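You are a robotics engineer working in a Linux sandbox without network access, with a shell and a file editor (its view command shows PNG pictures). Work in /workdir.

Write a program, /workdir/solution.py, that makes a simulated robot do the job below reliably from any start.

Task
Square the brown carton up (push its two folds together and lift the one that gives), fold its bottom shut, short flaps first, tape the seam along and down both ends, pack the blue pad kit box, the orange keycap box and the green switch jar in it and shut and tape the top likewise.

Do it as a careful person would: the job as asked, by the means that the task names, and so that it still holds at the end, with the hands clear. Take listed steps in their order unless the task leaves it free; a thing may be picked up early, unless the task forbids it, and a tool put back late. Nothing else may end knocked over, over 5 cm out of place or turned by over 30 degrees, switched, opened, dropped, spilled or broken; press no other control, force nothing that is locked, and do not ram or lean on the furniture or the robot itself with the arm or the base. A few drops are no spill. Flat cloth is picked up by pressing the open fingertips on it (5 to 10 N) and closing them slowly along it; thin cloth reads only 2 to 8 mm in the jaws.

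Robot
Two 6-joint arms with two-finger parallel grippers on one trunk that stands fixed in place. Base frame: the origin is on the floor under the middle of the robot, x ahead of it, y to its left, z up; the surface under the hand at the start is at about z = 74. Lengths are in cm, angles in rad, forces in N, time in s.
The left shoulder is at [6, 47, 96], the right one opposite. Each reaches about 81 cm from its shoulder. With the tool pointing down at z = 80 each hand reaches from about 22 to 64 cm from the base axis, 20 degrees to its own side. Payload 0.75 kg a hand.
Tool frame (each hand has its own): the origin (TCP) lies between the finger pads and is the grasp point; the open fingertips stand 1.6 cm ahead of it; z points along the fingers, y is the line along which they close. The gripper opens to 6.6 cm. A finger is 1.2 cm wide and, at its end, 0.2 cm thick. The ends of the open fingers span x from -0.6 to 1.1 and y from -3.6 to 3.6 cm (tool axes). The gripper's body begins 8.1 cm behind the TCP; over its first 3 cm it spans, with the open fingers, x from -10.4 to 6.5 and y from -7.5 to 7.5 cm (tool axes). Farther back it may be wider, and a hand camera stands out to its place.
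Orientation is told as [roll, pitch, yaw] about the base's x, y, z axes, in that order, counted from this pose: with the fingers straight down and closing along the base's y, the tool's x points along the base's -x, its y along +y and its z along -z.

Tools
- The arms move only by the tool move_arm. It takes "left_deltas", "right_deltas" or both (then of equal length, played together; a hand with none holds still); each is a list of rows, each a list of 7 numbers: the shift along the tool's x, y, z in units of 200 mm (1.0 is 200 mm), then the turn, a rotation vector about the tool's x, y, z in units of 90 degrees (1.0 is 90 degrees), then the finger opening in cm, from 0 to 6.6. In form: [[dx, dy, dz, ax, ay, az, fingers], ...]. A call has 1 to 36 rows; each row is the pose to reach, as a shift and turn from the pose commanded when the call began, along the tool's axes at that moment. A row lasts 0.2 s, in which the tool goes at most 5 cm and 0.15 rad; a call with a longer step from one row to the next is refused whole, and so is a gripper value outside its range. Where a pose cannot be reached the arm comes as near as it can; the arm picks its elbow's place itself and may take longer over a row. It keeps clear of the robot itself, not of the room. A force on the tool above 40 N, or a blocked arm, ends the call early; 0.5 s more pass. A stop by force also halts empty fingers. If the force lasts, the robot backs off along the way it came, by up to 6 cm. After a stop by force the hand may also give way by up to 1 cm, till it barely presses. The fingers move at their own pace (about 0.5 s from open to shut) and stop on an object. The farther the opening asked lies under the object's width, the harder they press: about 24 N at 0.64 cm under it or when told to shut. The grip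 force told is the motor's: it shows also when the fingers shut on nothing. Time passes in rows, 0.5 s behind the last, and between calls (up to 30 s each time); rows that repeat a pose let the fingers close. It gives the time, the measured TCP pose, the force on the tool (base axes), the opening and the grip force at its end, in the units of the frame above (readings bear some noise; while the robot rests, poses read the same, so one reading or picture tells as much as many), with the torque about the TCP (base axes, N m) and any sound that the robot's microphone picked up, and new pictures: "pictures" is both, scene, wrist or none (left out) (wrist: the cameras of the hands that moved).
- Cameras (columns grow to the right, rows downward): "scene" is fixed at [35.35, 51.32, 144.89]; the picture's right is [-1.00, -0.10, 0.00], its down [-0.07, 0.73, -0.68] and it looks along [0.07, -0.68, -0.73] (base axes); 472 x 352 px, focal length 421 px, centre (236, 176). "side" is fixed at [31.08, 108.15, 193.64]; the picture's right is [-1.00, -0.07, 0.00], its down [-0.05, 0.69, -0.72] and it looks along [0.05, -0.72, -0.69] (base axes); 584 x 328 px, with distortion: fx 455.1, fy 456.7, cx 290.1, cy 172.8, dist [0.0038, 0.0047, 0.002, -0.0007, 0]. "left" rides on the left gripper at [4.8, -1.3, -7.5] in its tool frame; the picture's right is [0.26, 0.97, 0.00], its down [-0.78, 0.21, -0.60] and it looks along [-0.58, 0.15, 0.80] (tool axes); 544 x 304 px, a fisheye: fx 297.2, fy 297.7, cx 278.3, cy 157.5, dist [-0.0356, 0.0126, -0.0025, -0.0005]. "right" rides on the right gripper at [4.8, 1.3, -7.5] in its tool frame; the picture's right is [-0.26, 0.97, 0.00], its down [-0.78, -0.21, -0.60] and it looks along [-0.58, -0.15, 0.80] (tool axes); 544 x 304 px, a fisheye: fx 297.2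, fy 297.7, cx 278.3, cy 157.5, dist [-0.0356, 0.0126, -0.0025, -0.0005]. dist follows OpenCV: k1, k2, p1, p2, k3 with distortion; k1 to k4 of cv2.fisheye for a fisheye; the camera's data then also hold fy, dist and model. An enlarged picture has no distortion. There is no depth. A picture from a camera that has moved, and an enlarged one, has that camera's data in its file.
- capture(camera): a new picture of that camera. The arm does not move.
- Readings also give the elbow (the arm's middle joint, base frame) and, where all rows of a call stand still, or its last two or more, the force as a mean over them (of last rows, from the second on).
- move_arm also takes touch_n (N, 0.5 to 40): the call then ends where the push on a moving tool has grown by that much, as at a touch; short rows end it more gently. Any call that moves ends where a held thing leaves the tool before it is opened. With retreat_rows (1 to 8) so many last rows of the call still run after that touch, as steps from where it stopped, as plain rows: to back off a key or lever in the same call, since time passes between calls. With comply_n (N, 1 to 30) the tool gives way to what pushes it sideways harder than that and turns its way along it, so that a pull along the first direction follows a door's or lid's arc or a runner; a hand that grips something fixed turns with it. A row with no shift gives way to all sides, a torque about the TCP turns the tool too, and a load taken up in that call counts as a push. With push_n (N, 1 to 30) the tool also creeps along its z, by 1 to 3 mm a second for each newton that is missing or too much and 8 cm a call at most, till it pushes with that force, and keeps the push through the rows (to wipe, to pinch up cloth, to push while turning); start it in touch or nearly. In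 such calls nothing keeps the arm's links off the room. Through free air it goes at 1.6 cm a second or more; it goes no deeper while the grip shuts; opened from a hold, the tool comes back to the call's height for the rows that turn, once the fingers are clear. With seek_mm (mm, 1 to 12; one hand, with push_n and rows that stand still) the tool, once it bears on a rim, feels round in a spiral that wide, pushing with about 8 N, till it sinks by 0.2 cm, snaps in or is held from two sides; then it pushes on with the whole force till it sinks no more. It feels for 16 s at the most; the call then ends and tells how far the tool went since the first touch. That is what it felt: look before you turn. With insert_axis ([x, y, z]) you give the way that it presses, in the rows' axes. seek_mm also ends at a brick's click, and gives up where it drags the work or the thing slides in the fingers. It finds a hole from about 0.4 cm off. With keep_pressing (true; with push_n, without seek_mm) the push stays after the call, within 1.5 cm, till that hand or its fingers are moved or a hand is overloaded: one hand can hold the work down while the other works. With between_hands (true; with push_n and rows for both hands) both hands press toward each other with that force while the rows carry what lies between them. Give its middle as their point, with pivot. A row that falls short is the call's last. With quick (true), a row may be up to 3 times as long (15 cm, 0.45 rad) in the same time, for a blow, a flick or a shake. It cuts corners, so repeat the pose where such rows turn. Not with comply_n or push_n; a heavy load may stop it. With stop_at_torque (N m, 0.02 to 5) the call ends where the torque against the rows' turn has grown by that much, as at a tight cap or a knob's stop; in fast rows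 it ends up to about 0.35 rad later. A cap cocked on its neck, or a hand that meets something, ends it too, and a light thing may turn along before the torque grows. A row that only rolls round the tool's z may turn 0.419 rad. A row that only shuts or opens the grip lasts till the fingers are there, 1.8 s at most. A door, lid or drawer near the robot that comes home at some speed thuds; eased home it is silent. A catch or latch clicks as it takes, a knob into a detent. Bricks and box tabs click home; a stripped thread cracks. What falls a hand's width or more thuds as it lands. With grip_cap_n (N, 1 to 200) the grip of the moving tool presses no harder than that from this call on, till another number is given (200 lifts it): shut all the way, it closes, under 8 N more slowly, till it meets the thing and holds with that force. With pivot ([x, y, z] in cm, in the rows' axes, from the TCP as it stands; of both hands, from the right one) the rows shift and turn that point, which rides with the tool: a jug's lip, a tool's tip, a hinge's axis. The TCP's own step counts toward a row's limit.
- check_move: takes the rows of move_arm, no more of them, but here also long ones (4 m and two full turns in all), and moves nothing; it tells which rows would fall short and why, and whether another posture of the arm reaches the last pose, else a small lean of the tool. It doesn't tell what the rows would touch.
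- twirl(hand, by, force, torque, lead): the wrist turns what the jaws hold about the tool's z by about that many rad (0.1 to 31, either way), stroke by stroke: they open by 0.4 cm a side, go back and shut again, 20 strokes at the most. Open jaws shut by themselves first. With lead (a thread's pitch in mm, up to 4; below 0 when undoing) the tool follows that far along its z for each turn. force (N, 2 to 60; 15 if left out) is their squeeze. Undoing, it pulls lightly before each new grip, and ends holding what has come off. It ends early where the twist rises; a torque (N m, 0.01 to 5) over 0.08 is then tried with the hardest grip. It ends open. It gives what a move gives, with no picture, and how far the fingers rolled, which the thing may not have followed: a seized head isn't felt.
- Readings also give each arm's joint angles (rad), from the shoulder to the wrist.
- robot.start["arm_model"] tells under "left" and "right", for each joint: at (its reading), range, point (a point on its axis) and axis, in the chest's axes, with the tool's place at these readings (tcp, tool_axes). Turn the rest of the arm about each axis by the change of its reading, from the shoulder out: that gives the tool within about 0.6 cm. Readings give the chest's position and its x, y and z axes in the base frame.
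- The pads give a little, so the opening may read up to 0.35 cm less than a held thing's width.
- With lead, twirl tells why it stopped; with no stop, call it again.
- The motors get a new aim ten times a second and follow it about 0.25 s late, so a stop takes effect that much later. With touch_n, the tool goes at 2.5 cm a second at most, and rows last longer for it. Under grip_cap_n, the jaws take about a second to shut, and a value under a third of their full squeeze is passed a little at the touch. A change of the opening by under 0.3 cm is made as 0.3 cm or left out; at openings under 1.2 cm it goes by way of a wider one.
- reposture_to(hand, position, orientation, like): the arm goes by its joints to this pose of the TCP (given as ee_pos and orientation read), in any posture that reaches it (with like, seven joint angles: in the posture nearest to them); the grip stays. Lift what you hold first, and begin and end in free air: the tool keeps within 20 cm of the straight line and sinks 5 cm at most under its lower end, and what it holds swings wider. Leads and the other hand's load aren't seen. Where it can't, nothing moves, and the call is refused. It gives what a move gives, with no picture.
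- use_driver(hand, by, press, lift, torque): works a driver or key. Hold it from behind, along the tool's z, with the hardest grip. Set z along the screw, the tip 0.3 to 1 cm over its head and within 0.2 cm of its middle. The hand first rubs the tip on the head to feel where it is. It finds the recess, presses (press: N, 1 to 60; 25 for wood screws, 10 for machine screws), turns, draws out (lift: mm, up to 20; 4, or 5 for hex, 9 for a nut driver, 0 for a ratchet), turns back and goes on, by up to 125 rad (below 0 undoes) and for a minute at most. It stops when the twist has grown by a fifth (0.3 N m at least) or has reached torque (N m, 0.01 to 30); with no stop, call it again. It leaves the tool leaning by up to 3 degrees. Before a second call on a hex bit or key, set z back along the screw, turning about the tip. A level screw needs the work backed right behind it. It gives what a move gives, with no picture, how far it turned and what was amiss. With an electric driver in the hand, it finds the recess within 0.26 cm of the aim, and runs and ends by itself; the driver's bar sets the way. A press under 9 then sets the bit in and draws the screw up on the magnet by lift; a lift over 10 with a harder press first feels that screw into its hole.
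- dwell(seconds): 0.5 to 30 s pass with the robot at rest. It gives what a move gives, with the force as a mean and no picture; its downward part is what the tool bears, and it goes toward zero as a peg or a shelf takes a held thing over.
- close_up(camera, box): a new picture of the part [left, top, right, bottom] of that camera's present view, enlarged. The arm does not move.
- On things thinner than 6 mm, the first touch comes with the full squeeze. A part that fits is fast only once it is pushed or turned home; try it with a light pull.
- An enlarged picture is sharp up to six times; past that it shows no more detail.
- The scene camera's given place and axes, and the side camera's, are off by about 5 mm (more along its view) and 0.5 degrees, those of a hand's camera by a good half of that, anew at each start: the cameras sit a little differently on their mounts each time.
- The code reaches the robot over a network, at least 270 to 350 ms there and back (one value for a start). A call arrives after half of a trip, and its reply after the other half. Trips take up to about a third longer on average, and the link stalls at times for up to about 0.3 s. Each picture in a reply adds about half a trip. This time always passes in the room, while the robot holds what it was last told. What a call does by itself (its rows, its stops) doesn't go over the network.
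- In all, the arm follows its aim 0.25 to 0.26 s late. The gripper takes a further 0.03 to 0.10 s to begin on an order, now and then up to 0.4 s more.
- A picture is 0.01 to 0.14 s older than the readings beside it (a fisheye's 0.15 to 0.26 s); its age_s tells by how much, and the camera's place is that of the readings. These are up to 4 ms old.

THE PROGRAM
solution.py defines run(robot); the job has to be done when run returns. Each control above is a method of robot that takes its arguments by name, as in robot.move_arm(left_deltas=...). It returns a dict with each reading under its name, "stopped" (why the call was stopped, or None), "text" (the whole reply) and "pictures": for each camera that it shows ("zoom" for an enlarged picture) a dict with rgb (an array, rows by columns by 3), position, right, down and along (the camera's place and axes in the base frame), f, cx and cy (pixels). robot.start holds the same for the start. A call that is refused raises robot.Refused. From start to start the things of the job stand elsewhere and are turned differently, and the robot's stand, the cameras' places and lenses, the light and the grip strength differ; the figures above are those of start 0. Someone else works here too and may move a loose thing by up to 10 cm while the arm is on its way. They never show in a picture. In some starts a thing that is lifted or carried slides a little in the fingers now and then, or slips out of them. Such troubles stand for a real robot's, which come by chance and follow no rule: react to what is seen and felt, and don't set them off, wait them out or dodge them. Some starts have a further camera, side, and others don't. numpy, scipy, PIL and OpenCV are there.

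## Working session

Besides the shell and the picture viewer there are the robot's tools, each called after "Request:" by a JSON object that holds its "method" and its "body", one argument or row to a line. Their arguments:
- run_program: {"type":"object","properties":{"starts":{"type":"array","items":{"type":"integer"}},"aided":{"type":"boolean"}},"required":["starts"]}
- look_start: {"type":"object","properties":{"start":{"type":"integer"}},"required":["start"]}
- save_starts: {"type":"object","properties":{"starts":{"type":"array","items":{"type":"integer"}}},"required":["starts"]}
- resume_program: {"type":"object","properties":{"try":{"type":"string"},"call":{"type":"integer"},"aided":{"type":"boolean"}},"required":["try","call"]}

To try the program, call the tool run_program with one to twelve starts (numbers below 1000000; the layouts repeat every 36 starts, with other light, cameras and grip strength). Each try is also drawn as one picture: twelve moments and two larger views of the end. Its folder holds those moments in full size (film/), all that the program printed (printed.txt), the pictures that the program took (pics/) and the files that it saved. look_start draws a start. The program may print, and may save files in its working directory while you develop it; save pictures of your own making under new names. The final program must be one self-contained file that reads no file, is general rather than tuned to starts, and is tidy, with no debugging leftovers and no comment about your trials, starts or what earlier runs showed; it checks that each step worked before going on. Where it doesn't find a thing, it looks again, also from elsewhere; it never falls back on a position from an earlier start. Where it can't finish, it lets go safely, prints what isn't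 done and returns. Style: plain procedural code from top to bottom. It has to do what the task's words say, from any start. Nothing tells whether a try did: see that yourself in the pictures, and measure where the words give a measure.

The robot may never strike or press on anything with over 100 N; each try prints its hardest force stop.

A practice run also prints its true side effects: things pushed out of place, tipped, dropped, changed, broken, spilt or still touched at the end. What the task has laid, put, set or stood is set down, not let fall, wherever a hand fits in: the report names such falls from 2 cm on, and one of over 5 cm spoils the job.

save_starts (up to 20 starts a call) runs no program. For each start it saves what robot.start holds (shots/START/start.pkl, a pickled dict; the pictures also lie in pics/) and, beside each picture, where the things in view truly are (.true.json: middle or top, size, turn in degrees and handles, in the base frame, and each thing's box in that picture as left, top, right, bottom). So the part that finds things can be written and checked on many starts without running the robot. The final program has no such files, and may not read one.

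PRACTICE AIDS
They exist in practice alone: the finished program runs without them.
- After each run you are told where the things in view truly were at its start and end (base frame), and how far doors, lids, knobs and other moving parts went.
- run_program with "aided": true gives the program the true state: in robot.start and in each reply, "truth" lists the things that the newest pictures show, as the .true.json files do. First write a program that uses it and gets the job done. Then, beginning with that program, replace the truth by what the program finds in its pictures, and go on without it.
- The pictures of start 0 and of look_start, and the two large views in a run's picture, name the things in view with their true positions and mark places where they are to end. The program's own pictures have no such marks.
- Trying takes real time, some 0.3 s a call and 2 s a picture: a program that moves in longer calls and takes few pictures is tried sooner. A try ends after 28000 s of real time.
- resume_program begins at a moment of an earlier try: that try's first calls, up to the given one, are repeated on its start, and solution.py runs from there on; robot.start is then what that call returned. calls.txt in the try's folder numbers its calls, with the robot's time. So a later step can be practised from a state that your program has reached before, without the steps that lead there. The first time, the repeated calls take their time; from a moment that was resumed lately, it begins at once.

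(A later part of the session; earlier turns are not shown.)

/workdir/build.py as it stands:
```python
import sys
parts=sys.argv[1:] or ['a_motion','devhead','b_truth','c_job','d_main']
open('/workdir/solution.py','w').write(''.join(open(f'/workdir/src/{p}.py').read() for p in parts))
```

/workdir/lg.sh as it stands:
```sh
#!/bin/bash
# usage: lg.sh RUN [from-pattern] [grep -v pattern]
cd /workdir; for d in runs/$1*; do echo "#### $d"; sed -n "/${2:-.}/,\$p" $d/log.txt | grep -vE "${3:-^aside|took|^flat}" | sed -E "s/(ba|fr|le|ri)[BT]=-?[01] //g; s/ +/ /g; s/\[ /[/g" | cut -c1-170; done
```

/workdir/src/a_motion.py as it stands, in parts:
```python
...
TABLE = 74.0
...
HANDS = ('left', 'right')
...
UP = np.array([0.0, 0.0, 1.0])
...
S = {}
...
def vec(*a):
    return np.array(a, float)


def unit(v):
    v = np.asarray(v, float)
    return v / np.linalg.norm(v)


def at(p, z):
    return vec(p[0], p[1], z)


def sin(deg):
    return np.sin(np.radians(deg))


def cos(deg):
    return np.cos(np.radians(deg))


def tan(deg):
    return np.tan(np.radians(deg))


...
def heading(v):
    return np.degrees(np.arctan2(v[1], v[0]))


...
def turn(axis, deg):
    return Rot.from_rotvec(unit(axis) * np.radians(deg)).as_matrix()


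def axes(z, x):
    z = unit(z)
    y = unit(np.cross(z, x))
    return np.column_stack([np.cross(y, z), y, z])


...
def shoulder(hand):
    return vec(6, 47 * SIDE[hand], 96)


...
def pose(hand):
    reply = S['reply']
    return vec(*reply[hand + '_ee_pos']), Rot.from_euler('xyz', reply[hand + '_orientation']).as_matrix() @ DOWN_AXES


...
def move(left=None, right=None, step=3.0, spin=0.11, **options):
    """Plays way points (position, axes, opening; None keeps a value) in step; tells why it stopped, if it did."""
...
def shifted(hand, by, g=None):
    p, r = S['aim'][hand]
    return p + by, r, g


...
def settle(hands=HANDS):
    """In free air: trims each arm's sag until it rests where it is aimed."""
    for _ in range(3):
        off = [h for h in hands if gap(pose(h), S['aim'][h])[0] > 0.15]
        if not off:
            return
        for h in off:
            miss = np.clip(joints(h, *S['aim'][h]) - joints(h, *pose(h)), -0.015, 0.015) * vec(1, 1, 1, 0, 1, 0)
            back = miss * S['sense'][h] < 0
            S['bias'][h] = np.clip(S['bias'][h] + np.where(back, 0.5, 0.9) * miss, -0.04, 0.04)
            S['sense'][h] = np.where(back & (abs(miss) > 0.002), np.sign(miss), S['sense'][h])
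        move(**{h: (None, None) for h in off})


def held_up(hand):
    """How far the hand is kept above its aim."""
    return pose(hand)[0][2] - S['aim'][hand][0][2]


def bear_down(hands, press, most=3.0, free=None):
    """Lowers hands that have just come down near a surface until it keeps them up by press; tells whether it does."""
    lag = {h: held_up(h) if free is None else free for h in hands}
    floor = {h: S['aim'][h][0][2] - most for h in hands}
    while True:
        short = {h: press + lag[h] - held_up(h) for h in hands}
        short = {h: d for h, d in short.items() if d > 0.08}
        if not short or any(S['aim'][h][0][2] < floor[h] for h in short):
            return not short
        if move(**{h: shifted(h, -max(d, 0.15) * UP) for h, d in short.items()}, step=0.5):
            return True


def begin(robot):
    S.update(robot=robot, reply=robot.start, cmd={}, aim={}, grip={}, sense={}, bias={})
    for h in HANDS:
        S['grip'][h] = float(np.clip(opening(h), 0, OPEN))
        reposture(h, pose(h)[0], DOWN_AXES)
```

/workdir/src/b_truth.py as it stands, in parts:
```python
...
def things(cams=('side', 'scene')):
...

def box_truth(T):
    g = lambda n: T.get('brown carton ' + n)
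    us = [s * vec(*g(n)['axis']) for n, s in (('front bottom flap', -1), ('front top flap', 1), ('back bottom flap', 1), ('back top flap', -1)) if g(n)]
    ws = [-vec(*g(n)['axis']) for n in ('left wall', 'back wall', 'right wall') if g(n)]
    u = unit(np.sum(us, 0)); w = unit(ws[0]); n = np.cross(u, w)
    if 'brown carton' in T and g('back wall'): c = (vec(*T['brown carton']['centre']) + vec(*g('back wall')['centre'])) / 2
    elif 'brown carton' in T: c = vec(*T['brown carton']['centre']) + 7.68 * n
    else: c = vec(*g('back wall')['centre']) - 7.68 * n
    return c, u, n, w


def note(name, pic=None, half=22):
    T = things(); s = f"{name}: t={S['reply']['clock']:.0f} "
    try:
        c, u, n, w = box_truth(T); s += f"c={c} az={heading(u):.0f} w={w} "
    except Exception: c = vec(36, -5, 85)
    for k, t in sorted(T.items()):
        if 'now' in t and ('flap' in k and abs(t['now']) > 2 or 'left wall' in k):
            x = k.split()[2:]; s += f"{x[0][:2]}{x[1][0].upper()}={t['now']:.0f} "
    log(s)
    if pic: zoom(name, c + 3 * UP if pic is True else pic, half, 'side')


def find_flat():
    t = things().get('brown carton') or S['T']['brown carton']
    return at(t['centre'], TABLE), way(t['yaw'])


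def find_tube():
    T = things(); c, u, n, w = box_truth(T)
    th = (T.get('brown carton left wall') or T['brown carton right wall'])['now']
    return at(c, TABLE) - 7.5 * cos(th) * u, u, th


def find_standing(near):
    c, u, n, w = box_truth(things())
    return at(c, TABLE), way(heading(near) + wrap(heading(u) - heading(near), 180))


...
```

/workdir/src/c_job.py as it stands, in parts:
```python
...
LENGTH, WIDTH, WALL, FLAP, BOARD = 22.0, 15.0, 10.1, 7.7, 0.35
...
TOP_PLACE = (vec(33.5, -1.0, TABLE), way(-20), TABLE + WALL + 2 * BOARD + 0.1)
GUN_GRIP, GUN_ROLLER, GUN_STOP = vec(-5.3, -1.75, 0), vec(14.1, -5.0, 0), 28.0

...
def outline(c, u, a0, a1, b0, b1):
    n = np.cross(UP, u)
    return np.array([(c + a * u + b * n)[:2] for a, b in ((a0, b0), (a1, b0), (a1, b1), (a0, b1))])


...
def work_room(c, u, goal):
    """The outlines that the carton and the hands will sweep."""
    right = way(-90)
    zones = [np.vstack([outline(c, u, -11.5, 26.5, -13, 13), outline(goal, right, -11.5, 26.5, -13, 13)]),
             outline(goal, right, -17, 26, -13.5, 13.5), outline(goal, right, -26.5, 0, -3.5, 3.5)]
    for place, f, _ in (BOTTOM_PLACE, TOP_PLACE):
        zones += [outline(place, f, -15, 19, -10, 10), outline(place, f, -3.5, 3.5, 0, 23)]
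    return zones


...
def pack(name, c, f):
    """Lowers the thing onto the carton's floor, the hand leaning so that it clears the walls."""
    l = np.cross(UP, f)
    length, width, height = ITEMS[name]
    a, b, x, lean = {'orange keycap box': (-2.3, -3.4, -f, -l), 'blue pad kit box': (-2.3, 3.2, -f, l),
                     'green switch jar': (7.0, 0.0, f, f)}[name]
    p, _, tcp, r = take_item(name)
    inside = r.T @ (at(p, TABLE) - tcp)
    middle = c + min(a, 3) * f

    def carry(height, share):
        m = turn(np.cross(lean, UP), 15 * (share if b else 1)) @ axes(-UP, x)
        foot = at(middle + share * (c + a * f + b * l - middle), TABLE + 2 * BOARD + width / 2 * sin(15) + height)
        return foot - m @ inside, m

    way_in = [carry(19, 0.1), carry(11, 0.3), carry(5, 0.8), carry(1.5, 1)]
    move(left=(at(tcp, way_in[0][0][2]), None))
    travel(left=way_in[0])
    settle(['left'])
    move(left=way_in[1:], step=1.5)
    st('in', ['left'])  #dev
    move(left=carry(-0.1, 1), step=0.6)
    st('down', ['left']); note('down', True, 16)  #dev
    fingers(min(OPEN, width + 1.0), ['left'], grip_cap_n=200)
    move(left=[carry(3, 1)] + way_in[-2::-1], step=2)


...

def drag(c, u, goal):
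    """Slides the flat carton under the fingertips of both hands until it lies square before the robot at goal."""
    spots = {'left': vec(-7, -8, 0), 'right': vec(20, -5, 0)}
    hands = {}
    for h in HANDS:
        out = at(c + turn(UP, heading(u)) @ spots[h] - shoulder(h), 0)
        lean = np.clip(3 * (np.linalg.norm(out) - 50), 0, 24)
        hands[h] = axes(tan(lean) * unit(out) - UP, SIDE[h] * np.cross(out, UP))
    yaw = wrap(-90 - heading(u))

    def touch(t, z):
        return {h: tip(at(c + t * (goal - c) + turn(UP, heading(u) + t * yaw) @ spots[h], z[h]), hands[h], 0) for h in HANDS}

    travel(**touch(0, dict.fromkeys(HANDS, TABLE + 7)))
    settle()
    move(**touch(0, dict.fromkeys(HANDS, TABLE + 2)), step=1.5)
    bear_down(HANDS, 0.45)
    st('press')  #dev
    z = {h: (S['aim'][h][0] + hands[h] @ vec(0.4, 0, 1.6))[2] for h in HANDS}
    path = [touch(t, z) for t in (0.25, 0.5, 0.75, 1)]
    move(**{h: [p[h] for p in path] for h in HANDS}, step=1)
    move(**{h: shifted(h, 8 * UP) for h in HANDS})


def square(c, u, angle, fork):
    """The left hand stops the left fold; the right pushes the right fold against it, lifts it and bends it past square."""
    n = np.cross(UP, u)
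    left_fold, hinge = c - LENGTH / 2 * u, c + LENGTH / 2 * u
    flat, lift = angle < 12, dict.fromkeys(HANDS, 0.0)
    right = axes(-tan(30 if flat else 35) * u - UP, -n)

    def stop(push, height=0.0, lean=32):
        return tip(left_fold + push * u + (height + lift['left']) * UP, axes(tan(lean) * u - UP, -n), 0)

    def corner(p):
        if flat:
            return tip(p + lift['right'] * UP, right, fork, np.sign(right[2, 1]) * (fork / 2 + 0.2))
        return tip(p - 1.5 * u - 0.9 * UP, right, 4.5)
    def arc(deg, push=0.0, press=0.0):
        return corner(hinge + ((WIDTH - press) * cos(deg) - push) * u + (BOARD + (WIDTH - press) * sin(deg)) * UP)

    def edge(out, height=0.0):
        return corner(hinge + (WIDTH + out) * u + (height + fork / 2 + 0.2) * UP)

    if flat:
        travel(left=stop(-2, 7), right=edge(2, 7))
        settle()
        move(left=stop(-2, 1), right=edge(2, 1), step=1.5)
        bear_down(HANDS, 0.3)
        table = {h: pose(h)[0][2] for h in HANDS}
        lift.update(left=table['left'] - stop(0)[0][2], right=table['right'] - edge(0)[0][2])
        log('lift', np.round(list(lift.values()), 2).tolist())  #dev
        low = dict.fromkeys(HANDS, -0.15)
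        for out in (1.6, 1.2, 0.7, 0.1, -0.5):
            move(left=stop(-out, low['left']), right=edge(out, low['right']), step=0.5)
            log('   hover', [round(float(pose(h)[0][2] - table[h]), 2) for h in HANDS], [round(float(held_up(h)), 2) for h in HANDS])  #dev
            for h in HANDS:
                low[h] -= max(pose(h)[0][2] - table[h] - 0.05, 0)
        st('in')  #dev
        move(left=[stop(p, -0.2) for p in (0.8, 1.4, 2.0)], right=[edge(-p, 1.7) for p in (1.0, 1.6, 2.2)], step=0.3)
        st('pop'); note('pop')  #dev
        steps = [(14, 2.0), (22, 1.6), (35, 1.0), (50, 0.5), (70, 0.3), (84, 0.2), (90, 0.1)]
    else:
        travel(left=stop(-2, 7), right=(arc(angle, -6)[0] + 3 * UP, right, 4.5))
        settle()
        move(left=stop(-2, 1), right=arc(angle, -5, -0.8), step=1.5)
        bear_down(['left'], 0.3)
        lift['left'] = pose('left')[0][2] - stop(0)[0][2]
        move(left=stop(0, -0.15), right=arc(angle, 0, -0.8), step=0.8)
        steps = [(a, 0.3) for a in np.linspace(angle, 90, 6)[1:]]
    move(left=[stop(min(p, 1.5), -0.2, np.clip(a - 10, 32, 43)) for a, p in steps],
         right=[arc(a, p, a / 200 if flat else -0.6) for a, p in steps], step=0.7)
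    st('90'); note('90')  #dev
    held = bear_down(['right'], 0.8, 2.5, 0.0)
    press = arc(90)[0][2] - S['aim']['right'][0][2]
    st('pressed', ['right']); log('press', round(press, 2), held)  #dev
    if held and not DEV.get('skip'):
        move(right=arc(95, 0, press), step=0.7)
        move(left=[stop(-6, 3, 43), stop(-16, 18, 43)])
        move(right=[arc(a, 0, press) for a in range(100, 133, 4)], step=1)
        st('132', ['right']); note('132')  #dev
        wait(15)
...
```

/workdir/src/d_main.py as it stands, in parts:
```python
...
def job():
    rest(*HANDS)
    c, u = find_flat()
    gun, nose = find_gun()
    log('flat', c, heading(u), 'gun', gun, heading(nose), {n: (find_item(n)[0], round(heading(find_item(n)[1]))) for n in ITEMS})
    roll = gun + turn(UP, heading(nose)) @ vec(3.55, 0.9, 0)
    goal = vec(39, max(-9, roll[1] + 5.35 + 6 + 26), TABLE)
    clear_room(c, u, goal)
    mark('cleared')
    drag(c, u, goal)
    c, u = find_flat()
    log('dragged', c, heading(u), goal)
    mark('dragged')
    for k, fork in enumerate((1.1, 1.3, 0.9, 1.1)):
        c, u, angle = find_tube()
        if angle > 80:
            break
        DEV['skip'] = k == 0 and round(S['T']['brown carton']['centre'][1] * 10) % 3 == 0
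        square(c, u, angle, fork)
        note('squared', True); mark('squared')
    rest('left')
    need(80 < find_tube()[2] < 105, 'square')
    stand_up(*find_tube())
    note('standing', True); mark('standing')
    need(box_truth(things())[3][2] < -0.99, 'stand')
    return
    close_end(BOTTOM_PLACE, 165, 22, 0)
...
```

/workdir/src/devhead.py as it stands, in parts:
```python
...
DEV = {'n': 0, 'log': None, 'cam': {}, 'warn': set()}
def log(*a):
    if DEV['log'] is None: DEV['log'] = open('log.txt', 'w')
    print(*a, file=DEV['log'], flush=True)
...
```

```bash
cd /workdir && python3 - <<'EOF'
a=open('src/a_motion.py').read()
i=a.index('def bear_down'); j=a.index('def begin')
a=a[:i]+'''def bear_down(hands, press, most=3.5):
    """Lowers the hands in small steps until they no longer follow and are kept up by press; tells whether they are."""
    lag = dict.fromkeys(hands, 0.5)
    for _ in range(int(most / 0.25)):
        before = {h: pose(h)[0][2] for h in hands if held_up(h) - lag[h] < press}
        if not before or move(**{h: shifted(h, -0.25 * UP) for h in before}):
            return True
        lag.update({h: held_up(h) for h in before if before[h] - pose(h)[0][2] > 0.13})
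    return False


'''+a[j:]
open('src/a_motion.py','w').write(a)
c=open('src/c_job.py').read()
c=c.replace("left_fold, hinge = c - LENGTH / 2 * u, c + LENGTH / 2 * u\n    flat,","left_fold, hinge = c - 3 * n - LENGTH / 2 * u, c - 3 * n + LENGTH / 2 * u\n    flat,")
c=c.replace("right = axes(-tan(30 if flat else 35) * u - UP, -n)","right = axes(-tan(29 if flat else 35) * u - UP, -n)")
c=c.replace("move(left=stop(-2, 1), right=edge(2, 1), step=1.5)\n        bear_down(HANDS, 0.3)","move(left=stop(-2, 1.6), right=edge(2, 1.6), step=0.8)\n        bear_down(HANDS, 0.2)")
c=c.replace("move(left=stop(-2, 1), right=arc(angle, -5, -0.8), step=1.5)\n        bear_down(['left'], 0.3)","move(left=stop(-2, 1.6), right=arc(angle, -5, -0.8), step=0.8)\n        bear_down(['left'], 0.2)")
c=c.replace("held = bear_down(['right'], 0.8, 2.5, 0.0)","held = bear_down(['right'], 0.35, 2.5)")
c=c.replace("move(**touch(0, dict.fromkeys(HANDS, TABLE + 2)), step=1.5)\n    bear_down(HANDS, 0.45)","move(**touch(0, dict.fromkeys(HANDS, TABLE + 2.3)), step=0.8)\n    bear_down(HANDS, 0.35)")
c=c.replace('''def drag(c, u, goal):''','''def squaring_place(gun, nose):
    """Where the flat carton has to lie so that the right hand, leaning at its fold, keeps off the tape gun."""
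    roll, handle = (gun + turn(UP, heading(nose)) @ p for p in (GUN_ROLL, vec(-10, -0.75, 0)))
    x = np.clip(roll[0] - 5.5, 35, 39)
    return vec(x, max(-9, roll[1] + (38 if roll[0] > 40 else 46), min(handle[1] + 42, -2)), TABLE)


def drag(c, u, goal):''')
c=c.replace("GUN_GRIP, GUN_ROLLER, GUN_STOP = vec(-5.3, -1.75, 0), vec(14.1, -5.0, 0), 28.0","GUN_GRIP, GUN_ROLL, GUN_ROLLER, GUN_STOP = vec(-5.3, -1.75, 0), vec(3.55, 0.9, 0), vec(14.1, -5.0, 0), 28.0")
c=c.replace("outline(goal, right, -26.5, 0, -3.5, 3.5)]","outline(goal, right, -26.5, 0, -6.5, 0.5)]")
open('src/c_job.py','w').write(c)
d=open('src/d_main.py').read()
d=d.replace("""    roll = gun + turn(UP, heading(nose)) @ vec(3.55, 0.9, 0)
    goal = vec(39, max(-9, roll[1] + 5.35 + 6 + 26), TABLE)
""","""    goal = squaring_place(gun, nose)
""")
d=d.replace("""    drag(c, u, goal)
    c, u = find_flat()
    log('dragged', c, heading(u), goal)
""","""    for _ in range(3):
        if np.linalg.norm(c - goal) < 1.5 and abs(heading(u) + 90) < 4:
            break
        drag(c, u, goal)
        c, u = find_flat()
        log('dragged', c, round(heading(u)), goal)
""")
d=d.replace("        DEV['skip'] = k == 0 and round(S['T']['brown carton']['centre'][1] * 10) % 3 == 0\n","")
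d=d.replace("    return\n","")
open('src/d_main.py','w').write(d)
b=open('src/b_truth.py').read()
i=b.index('def box_truth'); j=b.index('def note')
b=b[:i]+'''def box_truth(T):
    g = lambda n: T.get('brown carton ' + n)
    us = [s * vec(*g(n)['axis']) for n, s in (('front bottom flap', -1), ('front top flap', 1), ('back bottom flap', 1), ('back top flap', -1)) if g(n)]
    ws = [-vec(*g(n)['axis']) for n in ('left wall', 'back wall', 'right wall') if g(n)]
    u = unit(np.sum(us, 0)); w = unit(ws[0]); n = np.cross(u, w); th = shear(T)
    side = 15 * cos(th) * u + 15 * sin(th) * n
    if 'brown carton' in T: c = vec(*T['brown carton']['centre']) + 0.175 * n + side / 2
    elif g('back wall'): c = vec(*g('back wall')['centre']) - 0.175 * n - side / 2
    elif g('left wall'): c = vec(*g('left wall')['centre']) + 11.175 * u
    else: c = vec(*g('right wall')['centre']) - 11.175 * u
    return c, u, n, w


def shear(T):
    for k, f in (('left wall', 0), ('right wall', 0), ('back wall', 180)):
        if 'brown carton ' + k in T: return abs(f - T['brown carton ' + k]['now'])


'''+b[j:]
i=b.index('def find_flat'); j=b.index('def find_standing')
b=b[:i]+'''def find_flat():
    return find_tube()[:2]


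def find_tube():
    for cams in (('side', 'scene'), ('side', 'scene', 'left', 'right')):
        try:
            T = things(cams); c, u, n, w = box_truth(T); th = shear(T)
            return at(c, TABLE) - 7.5 * cos(th) * u, unit(at(u, 0)), th
        except Exception as e: log('truth?', e)


'''+b[j:]
open('src/b_truth.py','w').write(b)
EOF
python3 build.py && python3 dry.py 21 | cut -c1-200 | grep -v hover | tail -20
```

```text
-- standing | l d43.2 q3 0.83 q4 1.17..1.62 q5 0.34 | r d54.3 q3 1.63 q4 0.82..1.57 q5 1.31
-- shorts | l d56.6 q3 0.16 q4 1.02..1.59 q5 0.82 | r d59.3 q3 0.40 q4 1.35..1.78 q5 1.16
-- longs | l d57.8 q3 0.62 q4 1.14..1.52 q5 0.74 | r d56.8 q3 0.55 q4 0.51..1.62 q5 1.42
-- hold | l d56.9 q3 0.48 q4 1.04..1.40 q5 1.05 | r d42.0 q3 0.25 q4 0.88..1.63 q5 1.01
-- end | l d56.8 q3 0.53 q4 1.01..1.32 q5 1.03 | r d56.9 q3 0.22 q4 1.10..1.36 q5 0.65
-- taped | l d57.5 q3 0.50 q4 1.31..1.45 q5 0.35 | r d55.5 q3 0.89 q4 1.19..1.50 q5 0.56
None
-- closed | l d58.8 q3 0.49 q4 1.51..1.62 q5 0.41 | r d55.1 q3 0.45 q4 0.41..1.63 q5 2.86
-- flipped | l d48.6 q3 1.74 q4 1.42..1.62 q5 2.38 | r d40.4 q3 2.73 q4 1.21..1.73 q5 1.67
-- spread | l d51.8 q3 1.59 q4 1.06..1.62 q5 0.70 | r d49.1 q3 2.54 q4 0.96..1.63 q5 1.49
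  LIMIT 163 left ['far'] [53.  13.4 90.7] [0.62, 0.95, 0.54, 0.0, 1.64, 2.09] 59.7
  LIMIT 164 left ['far'] [52.6 13.  98. ] [0.63, 1.0, 0.21, -0.01, 1.93, 1.98] 61.7
-- packed | l d61.9 q3 0.26 q4 0.80..1.93 q5 2.39 | r d52.3 q3 0.19 q4 1.51..1.65 q5 1.43
-- shorts | l d56.4 q3 0.22 q4 0.73..1.38 q5 2.25 | r d59.0 q3 0.41 q4 1.23..1.63 q5 0.50
-- longs | l d49.9 q3 0.73 q4 0.87..1.11 q5 0.72 | r d56.4 q3 0.73 q4 0.35..1.46 q5 1.51
-- hold | l d49.7 q3 0.54 q4 0.79..1.11 q5 1.24 | r d45.0 q3 0.26 q4 0.67..1.63 q5 1.19
-- end | l d50.3 q3 0.63 q4 0.72..1.03 q5 1.22 | r d55.6 q3 0.23 q4 0.93..1.16 q5 0.62
-- taped | l d50.6 q3 0.58 q4 1.03..1.15 q5 0.14 | r d54.3 q3 0.93 q4 1.01..1.38 q5 0.65
None
-- closed | l d54.6 q3 0.53 q4 1.22..1.62 q5 0.31 | r d53.2 q3 0.42 q4 0.41..1.63 q5 2.86
```

```bash
cd /workdir && python3 - <<'EOF'
c=open('src/c_job.py').read()
c=c.replace("    move(left=(at(tcp, way_in[0][0][2]), None))\n","    move(left=(at(tcp + 0.15 * (shoulder('left') - tcp), way_in[0][0][2]), None))\n")
open('src/c_job.py','w').write(c)
EOF
python3 build.py && python3 dry.py 21 | grep -c LIMIT
```

```text
1
```

Request:
{"method": "run_program", "body": {
  "starts": [21,29,14,6],
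  "aided": true
}}

```text
start 21: the program ran to its end; ended at 337 s after 247 calls; force stops 0; side effects: carton front bottom is still touched; picture: runs/042_start21/film.png
truly, at the start (base frame, cm): brown carton middle [32.3, -5.3, 74.2], turned -89.0 degrees; blue pad kit box middle [26.2, 12.6, 75.9], turned 170.0 degrees; brown carton inside top [27.8, -5.4, 81.8], turned -89.0 degrees; orange keycap box middle [40.6, 23.0, 75.3], turned -61.0 degrees; green switch jar middle [50.3, 14.0, 76.2], turned -90.0 degrees; brown carton left wall middle [32.2, -1.8, 74.8], turned to 2.0 degrees (shut 90.0, open 0.0); brown carton left top flap middle [40.7, -1.7, 74.8], turned to 0.0 degrees (shut 90.0, open 0.0); brown carton front top flap middle [41.1, -5.2, 74.2], turned to 0.0 degrees (shut 90.0, open 0.0); brown carton back wall middle [32.5, -20.3, 75.1], turned to 178.0 degrees (shut 90.0, open 0.0); brown carton left bottom flap middle [23.7, -1.9, 74.8], turned to 0.0 degrees (shut 90.0, open 0.0); brown carton back top flap middle [41.3, -20.2, 75.1], turned to 0.0 degrees (shut 90.0, open 0.0); brown carton front bottom flap middle [23.4, -5.5, 74.2], turned to 0.0 degrees (shut 90.0, open 0.0); brown carton back bottom flap middle [23.6, -20.4, 75.1], turned to 0.0 degrees (shut 90.0, open 0.0); brown carton right wall middle [32.5, -23.9, 74.4], turned to 2.0 degrees (shut 90.0, open 0.0); brown carton right top flap middle [41.0, -23.7, 74.4], turned to -0.0 degrees (shut 90.0, open 0.0); brown carton right bottom flap middle [24.0, -24.0, 74.4], turned to -0.0 degrees (shut 90.0, open 0.0)
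truly, at the end (base frame, cm): brown carton middle [36.3, -7.7, 91.4], turned 149.0 degrees; blue pad kit box middle [55.3, 26.6, 75.9], turned 179.0 degrees; brown carton inside top [32.6, -13.5, 97.0], turned 149.0 degrees; orange keycap box middle [40.6, 26.6, 75.3], turned 0.0 degrees; green switch jar middle [51.4, 17.2, 76.3], turned -90.0 degrees; brown carton front bottom flap middle [37.6, -5.2, 99.6], turned to -22.8 degrees (shut 90.0, open 0.0); brown carton left bottom flap middle [38.8, -17.2, 97.8], turned to 84.6 degrees (shut 90.0, open 0.0); brown carton back bottom flap middle [29.5, -17.9, 102.0], turned to 25.6 degrees (shut 90.0, open 0.0); brown carton right bottom flap middle [26.2, -9.6, 97.3], turned to 86.5 degrees (shut 90.0, open 0.0); brown carton left wall middle [41.7, -20.0, 92.9], turned to 89.4 degrees (shut 90.0, open 0.0); brown carton back wall middle [28.2, -20.6, 93.8], turned to 90.6 degrees (shut 90.0, open 0.0); brown carton right wall middle [22.7, -8.3, 92.3], turned to 89.4 degrees (shut 90.0, open 0.0); brown carton front top flap middle [35.8, -9.0, 82.6], turned to -1.7 degrees (shut 90.0, open 0.0); brown carton left top flap middle [41.2, -21.3, 84.5], turned to 0.0 degrees (shut 90.0, open 0.0); brown carton back top flap middle [27.7, -21.8, 85.1], turned to 1.2 degrees (shut 90.0, open 0.0); brown carton right top flap middle [22.2, -9.6, 83.9], turned to 0.2 degrees (shut 90.0, open 0.0)
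truly, parts that move: brown carton left wall turns from 90 (shut) to 0 (open) degrees: 2 at the start, 2 to 134.5 on the way, 89.4 at the end; brown carton left top flap turns from 90 (shut) to 0 (open) degrees: 0 at the start, 0 to 0 on the way, 0 at the end; brown carton front top flap turns from 90 (shut) to 0 (open) degrees: 0 at the start, -9.4 to 3.3 on the way, -1.7 at the end; brown carton back wall turns from 90 (shut) to 0 (open) degrees: 178 at the start, 45.5 to 178 on the way, 90.6 at the end; brown carton left bottom flap turns from 90 (shut) to 0 (open) degrees: 0 at the start, 0 to 140 on the way, 84.6 at the end; brown carton back top flap turns from 90 (shut) to 0 (open) degrees: 0 at the start, -4.6 to 2.1 on the way, 1.2 at the end; brown carton front bottom flap turns from 90 (shut) to 0 (open) degrees: 0 at the start, -33.8 to 10.1 on the way, -22.8 at the end; brown carton back bottom flap turns from 90 (shut) to 0 (open) degrees: 0 at the start, -1.5 to 54.1 on the way, 25.6 at the end

start 29: the program ran to its end; ended at 298 s after 238 calls; force stops 1, the hardest at 40 N; side effects: none; picture: runs/042_start29/film.png
truly, at the start (base frame, cm): brown carton middle [43.1, 2.8, 74.2], turned -86.0 degrees; blue pad kit box middle [25.8, 18.1, 75.9], turned -99.0 degrees; brown carton inside top [38.6, 2.4, 81.8], turned -86.0 degrees; orange keycap box middle [39.2, 25.6, 75.3], turned -46.0 degrees; green switch jar middle [51.8, 18.8, 76.2], turned -100.0 degrees; brown carton front bottom flap middle [34.2, 2.1, 74.2], turned to 0.0 degrees (shut 90.0, open 0.0); brown carton left bottom flap middle [34.4, 5.7, 74.8], turned to 0.0 degrees (shut 90.0, open 0.0); brown carton back bottom flap middle [35.3, -12.8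, 75.1], turned to 0.0 degrees (shut 90.0, open 0.0); brown carton right bottom flap middle [36.0, -16.3, 74.4], turned to -0.0 degrees (shut 90.0, open 0.0); brown carton left wall middle [42.8, 6.3, 74.8], turned to 2.0 degrees (shut 90.0, open 0.0); brown carton back wall middle [44.2, -12.2, 75.1], turned to 178.0 degrees (shut 90.0, open 0.0); brown carton right wall middle [44.5, -15.7, 74.4], turned to 2.0 degrees (shut 90.0, open 0.0); brown carton front top flap middle [52.0, 3.4, 74.2], turned to 0.0 degrees (shut 90.0, open 0.0); brown carton left top flap middle [51.3, 6.9, 74.8], turned to 0.0 degrees (shut 90.0, open 0.0); brown carton back top flap middle [53.1, -11.5, 75.1], turned to 0.0 degrees (shut 90.0, open 0.0); brown carton right top flap middle [52.9, -15.1, 74.4], turned to -0.0 degrees (shut 90.0, open 0.0)
truly, at the end (base frame, cm): brown carton middle [47.5, -11.7, 74.2], turned -91.0 degrees; blue pad kit box middle [28.2, 24.0, 75.9], turned -89.0 degrees; brown carton inside top [43.0, -11.6, 81.8], turned -91.0 degrees; orange keycap box middle [48.2, 27.4, 75.3], turned 0.0 degrees; green switch jar middle [51.8, 18.8, 76.2], turned -100.0 degrees; brown carton back bottom flap middle [38.6, -10.9, 88.9], turned to 9.7 degrees (shut 90.0, open 0.0); brown carton back wall middle [47.5, -11.1, 89.5], turned to 87.8 degrees (shut 90.0, open 0.0); brown carton right bottom flap middle [38.7, -22.4, 81.9], turned to 0.0 degrees (shut 90.0, open 0.0); brown carton left bottom flap middle [39.2, 0.1, 81.9], turned to -1.4 degrees (shut 90.0, open 0.0); brown carton right wall middle [47.2, -22.6, 81.9], turned to 92.2 degrees (shut 90.0, open 0.0); brown carton back top flap middle [56.4, -11.3, 89.5], turned to 0.2 degrees (shut 90.0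, open 0.0); brown carton left wall middle [47.7, -0.2, 81.9], turned to 92.2 degrees (shut 90.0, open 0.0); brown carton front bottom flap middle [38.6, -11.5, 74.3], turned to 1.3 degrees (shut 90.0, open 0.0); brown carton right top flap middle [55.7, -22.8, 81.9], turned to 0.0 degrees (shut 90.0, open 0.0); brown carton left top flap middle [56.2, -0.4, 81.9], turned to -0.0 degrees (shut 90.0, open 0.0); brown carton front top flap middle [56.3, -11.9, 74.2], turned to 0.3 degrees (shut 90.0, open 0.0)
truly, parts that move: brown carton front bottom flap turns from 90 (shut) to 0 (open) degrees: 0 at the start, 0 to 4.6 on the way, 1.3 at the end; brown carton left bottom flap turns from 90 (shut) to 0 (open) degrees: 0 at the start, -4.4 to 0.4 on the way, -1.4 at the end; brown carton back bottom flap turns from 90 (shut) to 0 (open) degrees: 0 at the start, 0 to 23.6 on the way, 9.7 at the end; brown carton right bottom flap turns from 90 (shut) to 0 (open) degrees: -0 at the start, -0 to -0 on the way, 0 at the end; brown carton left wall turns from 90 (shut) to 0 (open) degrees: 2 at the start, 2 to 134.7 on the way, 92.2 at the end; brown carton back wall turns from 90 (shut) to 0 (open) degrees: 178 at the start, 45.3 to 178 on the way, 87.8 at the end; brown carton right wall turns from 90 (shut) to 0 (open) degrees: 2 at the start, 2 to 134.7 on the way, 92.2 at the end; brown carton front top flap turns from 90 (shut) to 0 (open) degrees: 0 at the start, 0 to 0.8 on the way, 0.3 at the end

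start 14: the program ran to its end; ended at 355 s after 255 calls; force stops 1, the hardest at 40 N; side effects: kit box on the floor; switch jar on the floor; carton front bottom is still touched; carton back bottom is still touched; picture: runs/042_start14/film.png
truly, at the start (base frame, cm): brown carton middle [46.5, -7.2, 74.2], turned -89.0 degrees; blue pad kit box middle [36.4, 26.7, 75.9], turned -45.0 degrees; brown carton inside top [42.1, -7.3, 81.8], turned -89.0 degrees; orange keycap box middle [48.4, 14.1, 75.3], turned 97.0 degrees; green switch jar middle [58.0, 15.0, 76.2], turned -88.0 degrees; brown carton front bottom flap middle [37.6, -7.4, 74.2], turned to 0.0 degrees (shut 90.0, open 0.0); brown carton left bottom flap middle [37.9, -3.9, 74.8], turned to 0.0 degrees (shut 90.0, open 0.0); brown carton back bottom flap middle [38.0, -22.4, 75.1], turned to 0.0 degrees (shut 90.0, open 0.0); brown carton left wall middle [46.4, -3.7, 74.8], turned to 2.0 degrees (shut 90.0, open 0.0); brown carton back wall middle [46.9, -22.2, 75.1], turned to 178.0 degrees (shut 90.0, open 0.0); brown carton left top flap middle [54.9, -3.5, 74.8], turned to 0.0 degrees (shut 90.0, open 0.0); brown carton front top flap middle [55.4, -7.0, 74.2], turned to 0.0 degrees (shut 90.0, open 0.0); brown carton back top flap middle [55.7, -22.0, 75.1], turned to 0.0 degrees (shut 90.0, open 0.0); green plug middle [48.4, 48.5, 74.5], turned -90.0 degrees; green cable middle [38.8, 53.5, 74.3]; red tape gun middle [50.4, -40.4, 76.9], turned 0.0 degrees
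truly, at the end (base frame, cm): brown carton middle [35.2, -6.8, 92.5], turned 153.0 degrees; blue pad kit box middle [17.9, 24.9, 1.9], turned -86.0 degrees; brown carton inside top [32.6, -11.9, 99.4], turned 153.0 degrees; orange keycap box middle [52.7, 24.2, 75.3], turned 179.0 degrees; green switch jar middle [28.5, 20.6, 2.2], turned -64.0 degrees; brown carton front bottom flap middle [36.8, -3.6, 100.6], turned to -9.6 degrees (shut 90.0, open 0.0); brown carton back bottom flap middle [30.8, -14.9, 104.1], turned to 46.8 degrees (shut 90.0, open 0.0); brown carton left bottom flap middle [39.2, -15.1, 99.8], turned to 87.5 degrees (shut 90.0, open 0.0); brown carton right bottom flap middle [26.0, -8.4, 99.6], turned to 88.3 degrees (shut 90.0, open 0.0); brown carton back wall middle [28.5, -19.6, 97.8], turned to 90.5 degrees (shut 90.0, open 0.0); brown carton left wall middle [41.8, -18.3, 95.3], turned to 89.5 degrees (shut 90.0, open 0.0); brown carton right wall middle [21.9, -8.2, 95.1], turned to 89.5 degrees (shut 90.0, open 0.0); brown carton back top flap middle [27.2, -22.3, 89.4], turned to 1.3 degrees (shut 90.0, open 0.0); brown carton front top flap middle [34.1, -9.2, 84.1], turned to -6.5 degrees (shut 90.0, open 0.0); brown carton left top flap middle [40.6, -21.0, 87.3], turned to 0.0 degrees (shut 90.0, open 0.0); brown carton right top flap middle [20.7, -10.8, 87.1], turned to 1.4 degrees (shut 90.0, open 0.0)
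truly, parts that move: brown carton front bottom flap turns from 90 (shut) to 0 (open) degrees: 0 at the start, -9.6 to 22.2 on the way, -9.6 at the end; brown carton left bottom flap turns from 90 (shut) to 0 (open) degrees: 0 at the start, 0 to 144.6 on the way, 87.5 at the end; brown carton back bottom flap turns from 90 (shut) to 0 (open) degrees: 0 at the start, -2.8 to 83.8 on the way, 46.8 at the end; brown carton left wall turns from 90 (shut) to 0 (open) degrees: 2 at the start, 2 to 135 on the way, 89.5 at the end; brown carton back wall turns from 90 (shut) to 0 (open) degrees: 178 at the start, 45 to 178 on the way, 90.5 at the end; brown carton left top flap turns from 90 (shut) to 0 (open) degrees: 0 at the start, 0 to 0 on the way, 0 at the end; brown carton front top flap turns from 90 (shut) to 0 (open) degrees: 0 at the start, -19 to 3 on the way, -6.5 at the end; brown carton back top flap turns from 90 (shut) to 0 (open) degrees: 0 at the start, -5.1 to 6.1 on the way, 1.3 at the end

start 6: the program ran to its end; ended at 267 s after 218 calls; force stops 1, the hardest at 41 N; side effects: kit box on the floor; switch jar on the floor; carton back top is still touched; picture: runs/042_start6/film.png
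truly, at the start (base frame, cm): brown carton middle [47.3, -4.0, 74.2], turned -90.0 degrees; blue pad kit box middle [37.4, 24.0, 75.9], turned 142.0 degrees; brown carton inside top [42.8, -4.0, 81.8], turned -90.0 degrees; orange keycap box middle [49.8, 21.0, 75.3], turned -90.0 degrees; green switch jar middle [60.3, 19.0, 76.2], turned -90.0 degrees; brown carton front bottom flap middle [38.4, -4.0, 74.2], turned to 0.0 degrees (shut 90.0, open 0.0); brown carton left bottom flap middle [38.8, -0.5, 74.8], turned to 0.0 degrees (shut 90.0, open 0.0); brown carton back bottom flap middle [38.4, -19.0, 75.1], turned to 0.0 degrees (shut 90.0, open 0.0); brown carton left wall middle [47.3, -0.5, 74.8], turned to 2.0 degrees (shut 90.0, open 0.0); brown carton right bottom flap middle [38.8, -22.5, 74.4], turned to -0.0 degrees (shut 90.0, open 0.0); brown carton back wall middle [47.3, -19.0, 75.1], turned to 178.0 degrees (shut 90.0, open 0.0); brown carton right wall middle [47.3, -22.5, 74.4], turned to 2.0 degrees (shut 90.0, open 0.0); brown carton left top flap middle [55.8, -0.5, 74.8], turned to 0.0 degrees (shut 90.0, open 0.0); brown carton front top flap middle [56.2, -4.0, 74.2], turned to 0.0 degrees (shut 90.0, open 0.0); brown carton back top flap middle [56.2, -19.0, 75.1], turned to 0.0 degrees (shut 90.0, open 0.0); green plug middle [48.4, 48.5, 74.5], turned -90.0 degrees
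truly, at the end (base frame, cm): brown carton middle [45.0, -21.1, 74.8], turned 158.0 degrees; blue pad kit box middle [16.5, 26.2, 1.9], turned 115.0 degrees; brown carton inside top [46.3, -16.7, 82.5], turned 158.0 degrees; orange keycap box middle [51.1, 23.2, 75.3], turned -90.0 degrees; green switch jar middle [28.6, 6.8, 2.5], turned -160.0 degrees; brown carton back bottom flap middle [34.6, -7.4, 79.0], turned to -19.1 degrees (shut 90.0, open 0.0); brown carton back wall middle [31.3, -15.4, 77.8], turned to 166.8 degrees (shut 90.0, open 0.0); brown carton back top flap middle [28.0, -23.6, 77.8], turned to 0.3 degrees (shut 90.0, open 0.0); brown carton right bottom flap middle [31.3, -6.2, 75.5], turned to 0.9 degrees (shut 90.0, open 0.0); brown carton right top flap middle [24.8, -21.9, 75.5], turned to 0.6 degrees (shut 90.0, open 0.0); brown carton left wall middle [48.4, -22.4, 77.2], turned to 13.2 degrees (shut 90.0, open 0.0); brown carton left bottom flap middle [51.6, -14.6, 77.2], turned to 0.0 degrees (shut 90.0, open 0.0); brown carton front bottom flap middle [48.4, -12.8, 74.9], turned to 0.9 degrees (shut 90.0, open 0.0); brown carton left top flap middle [45.1, -30.3, 77.2], turned to -1.1 degrees (shut 90.0, open 0.0); brown carton front top flap middle [41.6, -29.3, 74.9], turned to 1.0 degrees (shut 90.0, open 0.0); green cable middle [38.8, 53.5, 74.3]
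truly, parts that move: brown carton front bottom flap turns from 90 (shut) to 0 (open) degrees: 0 at the start, 0 to 0.9 on the way, 0.9 at the end; brown carton left bottom flap turns from 90 (shut) to 0 (open) degrees: 0 at the start, 0 to 0.4 on the way, 0 at the end; brown carton back bottom flap turns from 90 (shut) to 0 (open) degrees: 0 at the start, -43.7 to 0.1 on the way, -19.1 at the end; brown carton left wall turns from 90 (shut) to 0 (open) degrees: 2 at the start, 2 to 131.7 on the way, 13.2 at the end; brown carton right bottom flap turns from 90 (shut) to 0 (open) degrees: -0 at the start, -0 to 0.9 on the way, 0.9 at the end; brown carton back wall turns from 90 (shut) to 0 (open) degrees: 178 at the start, 48.3 to 178 on the way, 166.8 at the end; brown carton right wall turns from 90 (shut) to 0 (open) degrees: 2 at the start, 2 to 131.7 on the way, 13.2 at the end; brown carton left top flap turns from 90 (shut) to 0 (open) degrees: 0 at the start, -3.2 to 0 on the way, -1.1 at the end
```

```bash
cd /workdir; ./lg.sh 042 . '^==|hover|^ *in [lr]|^ *90 [lr]|pressed|132|^ *pop [lr]|^flat|took' | sed -E 's/np.float(64|32)//g; s/array//g'
```

```text
#### runs/042_start14
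aside orange keycap box [48.4 14.1 74. ] -6.9 ((3.039315401607047), (2.4984498), ([52., 24., 74.]), ([1., 0., 0.]))
aside blue pad kit box [36.4 26.7 74. ] -2.5 ((2.8235347059617673), (2.0), ([28., 24., 74.]), ([0., 1., 0.]))
 TEXT 77 heard: thud
aside green switch jar [58. 15. 74.] -99 ((2.641723746970178), (2.0), ([28., 20., 74.]), ([1., 0., 0.]))
 TEXT 99 heard: thud, thud
aside green switch jar [28.5 20.6 74. ] 0.5 ((3.237193751525134), (2.0), ([28., 21., 74.]), ([1., 0., 0.]))
 press l p=[38.3 0.4 76.8] err=[-0. -0. 0.2] F=[-5. 7. 8.] o=0.0 g=20.6
 press r p=[42.1 -27.5 76.8] err=[0. 0.1 0.9] F=[-5. -4. 16.] o=0.0 g=20.0
dragged [39.8 -1.9 74. ] -90 [39. -1.5 74. ]
lift [0.2, 0.0]
pop: t=187 c=[40.3 -9.7 75.2] az=-91 w=[1. -0. -0.] leW=6 
90: t=196 c=[40. -1.9 82. ] az=-91 w=[1. -0. -0.] leW=90 
press 0.95 True
squared: t=228 c=[39.7 -3.2 81.9] az=-91 w=[1. -0. -0.] leW=93 
 pinch r p=[35.7 -2.6 89.8] err=[0.2 0.2 0.3] F=[-1. -2. 5.] o=0.28 g=26.2
standing: t=264 c=[35.3 -6. 86.6] az=156 w=[-0. -0. -1.] leW=88 
s90: t=280 c=[36. -6. 86.6] az=155 w=[-0. -0. -1.] frT=3 leB=78 leW=87 riB=78 
 over l p=[27.4 -2.3 90.2] err=[1.2 -0.1 1.2] F=[6. -6. 2.] o=0.0 g=20.3
 over r p=[43.6 -8.7 89.6] err=[-0.8 1.1 0.6] F=[-14. -7. 0.] o=0.0 g=19.3
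over: t=284 c=[35.7 -5.9 86.7] az=155 w=[0. -0. -1.] frT=3 leB=142 leW=87 riB=145 
shorts: t=311 c=[35.3 -6.2 86.6] az=154 w=[-0. -0. -1.] leB=88 leW=88 riB=88 
l60: t=325 c=[35.5 -7.3 86.6] az=151 w=[-0. -0. -1.] baB=58 baT=6 frB=22 frT=-5 leB=88 leW=87 riB=89 
 STOPPED 246 stopped in row 6 (left hand): the force on the tool passed its limit at 40 N (the readings are from after the 
 longs l p=[39. -3. 99.2] err=[0. 0. 0.] F=[-2. 5. 4.] o=1.22 g=26.1
 longs r p=[34.3 -9.8 93.3] err=[0. 0. 0.] F=[-1. -2. -2.] o=0.0 g=20.2
longs: t=328 c=[34.7 -9.9 86.5] az=152 w=[-0. -0. -1.] baB=84 baT=4 frT=-19 leB=89 leW=87 riB=90 
released: t=353 c=[31.9 -13.2 95.1] az=153 w=[-0.2 -0.3 -0.9] baB=47 frB=-10 frT=-6 leB=88 leW=90 riB=88 
FAILED longs
#### runs/042_start21
aside orange keycap box [40.6 23. 74. ] -3.2 ((3.169600995031033), (2.0), ([41., 27., 74.]), ([1., 0., 0.]))
aside blue pad kit box [26.2 12.6 74. ] -4.8 ((2.3560124224800605), (6.396899), ([55., 27., 74.]), ([1., 0., 0.]))
aside green switch jar [50.3 14. 74. ] -2.0 ((3.008273660794005), (2.4984498), ([51., 18., 74.]), ([0., 1., 0.]))
 press l p=[24.8 1.7 76.6] err=[0.1 -0. 0.4] F=[-3. 6. 12.] o=0.0 g=21.2
 press r p=[27.7 -25.5 76.7] err=[-0.1 0.1 0.5] F=[-1. -3. 20.] o=0.0 g=21.2
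dragged [37. -4.1 74. ] -88 [37.5 -4. 74. ]
lift [0.23, -0.38]
pop: t=163 c=[37.9 -12.3 75.3] az=-87 w=[1. 0.1 -0. ] leW=7 
90: t=172 c=[37. -4.2 82. ] az=-87 w=[1. 0. -0.] leW=92 
press 1.2 True
squared: t=205 c=[37.2 -4.1 81.9] az=-87 w=[1. 0. -0.] leW=92 
 pinch r p=[32.9 -3.8 90. ] err=[-0.1 0.3 0.5] F=[-1. -4. 7.] o=0.32 g=27.2
standing: t=243 c=[37.5 -7.6 86.6] az=152 w=[-0. -0. -1.] leW=82 
s90: t=259 c=[38. -7.9 86.6] az=153 w=[-0. -0. -1.] frT=3 leB=73 leW=87 riB=69 
 over l p=[30. -3.2 90. ] err=[1.3 -0. 1. ] F=[9. -14. 4.] o=0.0 g=21.1
 over r p=[45.4 -10.7 89.5] err=[-1. 1.2 0.5] F=[-12. -6. 1.] o=0.0 g=20.9
over: t=263 c=[38. -7.7 86.6] az=152 w=[-0. -0. -1.] frT=3 leB=134 leW=88 riB=143 
shorts: t=290 c=[37.5 -8. 86.6] az=151 w=[-0. -0. -1.] leB=85 leW=87 riB=87 
 LIMIT 229 left ['far'] [33.5 -3.8 104.9] [1.05, 0.68, 0.6, 0.07, 1.58, -0.66] 59.3
 LIMIT 230 left ['far'] [40.8 -0.2 104.4] [0.89, 0.89, 0.21, 0.13, 1.8, 0.46] 60.6
 LIMIT 231 left ['far'] [40.8 -0.2 104.4] [0.89, 0.89, 0.21, 0.13, 1.8, 0.46] 60.6
 LIMIT 232 left ['far'] [40.8 -0.2 104.4] [0.89, 0.89, 0.21, 0.13, 1.8, 0.46] 60.6
 LIMIT 233 left ['far'] [41. -0.4 103.3] [0.89, 0.83, 0.38, 0.13, 1.69, 0.44] 60.3
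 LIMIT 234 left ['far'] [41.2 -1.6 100.2] [0.88, 0.78, 0.6, 0.2, 1.5, 0.42] 59.4
 TEXT 235 left hand out of reach, approached as far as the arm can: row 9 (row 9: the arm is stretched; short by 0.7 cm and 0.017 rad)
l60: t=306 c=[37.8 -9.2 86.6] az=148 w=[-0. -0. -1.] baB=54 frB=10 leB=86 leW=88 riB=88 
 LIMIT 237 left ['far'] [41.5 -3.3 97.4] [0.78, 1.02, 0.31, 0.57, 1.63, 0.38] 60.5
 longs l p=[37.8 -6. 94.6] err=[-2. -1.3 2.2] F=[9. -6. 19.] o=0.3 g=26.7
 longs r p=[36.2 -11.2 93.2] err=[0.2 0.5 0.8] F=[0. 1. 6.] o=0.0 g=20.4
longs: t=310 c=[32.7 -14.4 86.6] az=148 w=[-0. -0. -1.] baB=44 frB=-30 frT=-9 leB=86 leW=89 riB=87 
 LIMIT 242 left ['far'] [39.8 -4.8 93.7] [0.81, 1.01, 0.45, 0.6, 1.54, 0.31] 60.1
 TEXT 243 left hand out of reach, approached as far as the arm can: row 8 (row 8: the arm is stretched; short by 2.5 cm and 0.017 rad)
released: t=334 c=[32.2 -14.1 92.6] az=149 w=[-0.1 -0.1 -1. ] baB=26 frB=-23 leB=85 leW=89 riB=86 
FAILED longs
#### runs/042_start29
aside orange keycap box [39.2 25.6 74. ] -1.5 ((2.6210114982360615), (2.5), ([48., 27., 74.]), ([1., 0., 0.]))
aside blue pad kit box [25.8 18.1 74. ] -3.2 ((2.874063508068551), (2.0), ([28., 24., 74.]), ([0., 1., 0.]))
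 press l p=[34.9 9.3 76.2] err=[-0. -0.2 0.3] F=[-1. 2. 9.] o=0.0 g=14.4
 press r p=[40. -17.9 76.8] err=[0.2 -0.1 1. ] F=[-2. -3. 14.] o=0.0 g=15.2
dragged [39.6 -1.6 74. ] -89 [39. -2. 74.]
lift [-0.41, -0.01]
 STOPPED 153 stopped in row 2 (right hand): the force on the tool passed its limit at 40 N (the readings are from after the
pop: t=159 c=[39.7 -10.5 74.6] az=-87 w=[1. 0. -0.] leW=2 
90: t=167 c=[39.7 -10.4 74.6] az=-87 w=[1. 0. -0.] leW=2 
press 2.95 False
squared: t=185 c=[39.7 -10.4 74.6] az=-87 w=[1. 0. -0.] leW=2 
lift [-0.37, 0.0]
pop: t=217 c=[40.4 -11. 75.3] az=-87 w=[1. 0.1 -0. ] leW=7 
90: t=225 c=[39.7 -3.1 82. ] az=-88 w=[1. 0. -0.] leW=90 
press 0.95 True
squared: t=258 c=[39. -7.1 83.5] az=-87 w=[1. 0.1 -0. ] leW=87 
 pinch r p=[35.3 -7.8 89.5] err=[0.4 0.1 0.1] F=[-2. -1. 2.] o=0.0 g=14.5
standing: t=295 c=[47.5 -11.4 81.9] az=-91 w=[1. -0. -0.] baB=10 leW=92 
FAILED stand
#### runs/042_start6
aside orange keycap box [49.8 21. 74. ] -0.5 ((3.2033523848412377), (2.0), ([51., 23., 74.]), ([0., 1., 0.]))
aside blue pad kit box [37.4 24. 74. ] -3.5 ((2.812), (2.0), ([28., 24., 74.]), ([0., 1., 0.]))
 TEXT 75 heard: thud
aside green switch jar [60.3 19. 74. ] -99 ((2.603690476629038), (2.0), ([28., 20., 74.]), ([1., 0., 0.]))
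 TEXT 99 heard: thud
aside green switch jar [28.6 6.8 74. ] -10.4 ((2.985727413453457), (2.0), ([28., 20., 74.]), ([1., 0., 0.]))
 press l p=[39.1 3.6 76.4] err=[-0.2 -0. 0.3] F=[-4. 7. 10.] o=0.0 g=21.3
 press r p=[42.5 -24.1 76.9] err=[0. 0.2 1. ] F=[-4. -3. 13.] o=0.0 g=20.1
dragged [39.5 -2. 74. ] -89 [39. -2. 74.]
lift [0.37, -0.01]
 STOPPED 174 stopped in row 2 (right hand): the force on the tool passed its limit at 41 N (the readings are from after the
pop: t=187 c=[40.6 -9.9 75.4] az=-89 w=[1. 0. -0.] leW=7 
90: t=195 c=[39.5 -2.3 82.2] az=-88 w=[1. 0. -0.] leW=91 
press 0.95 True
squared: t=227 c=[34.4 -6.1 83.6] az=-64 w=[0.9 0.4 -0. ] leW=87 
 TEXT 207 right hand out of reach, approached as far as the arm can: row 2 (row 2: the arm would meet the robot's body; short by 1.0 cm and 0.07 rad)
 pinch r p=[26.3 -10.6 89.8] err=[0. 0.1 0.2] F=[-2. -2. -1.] o=0.27 g=28.9
standing: t=264 c=[38.2 -18.3 76.2] az=158 w=[-0.4 -0.9 -0. ] baB=-19 leW=13 
FAILED stand
```

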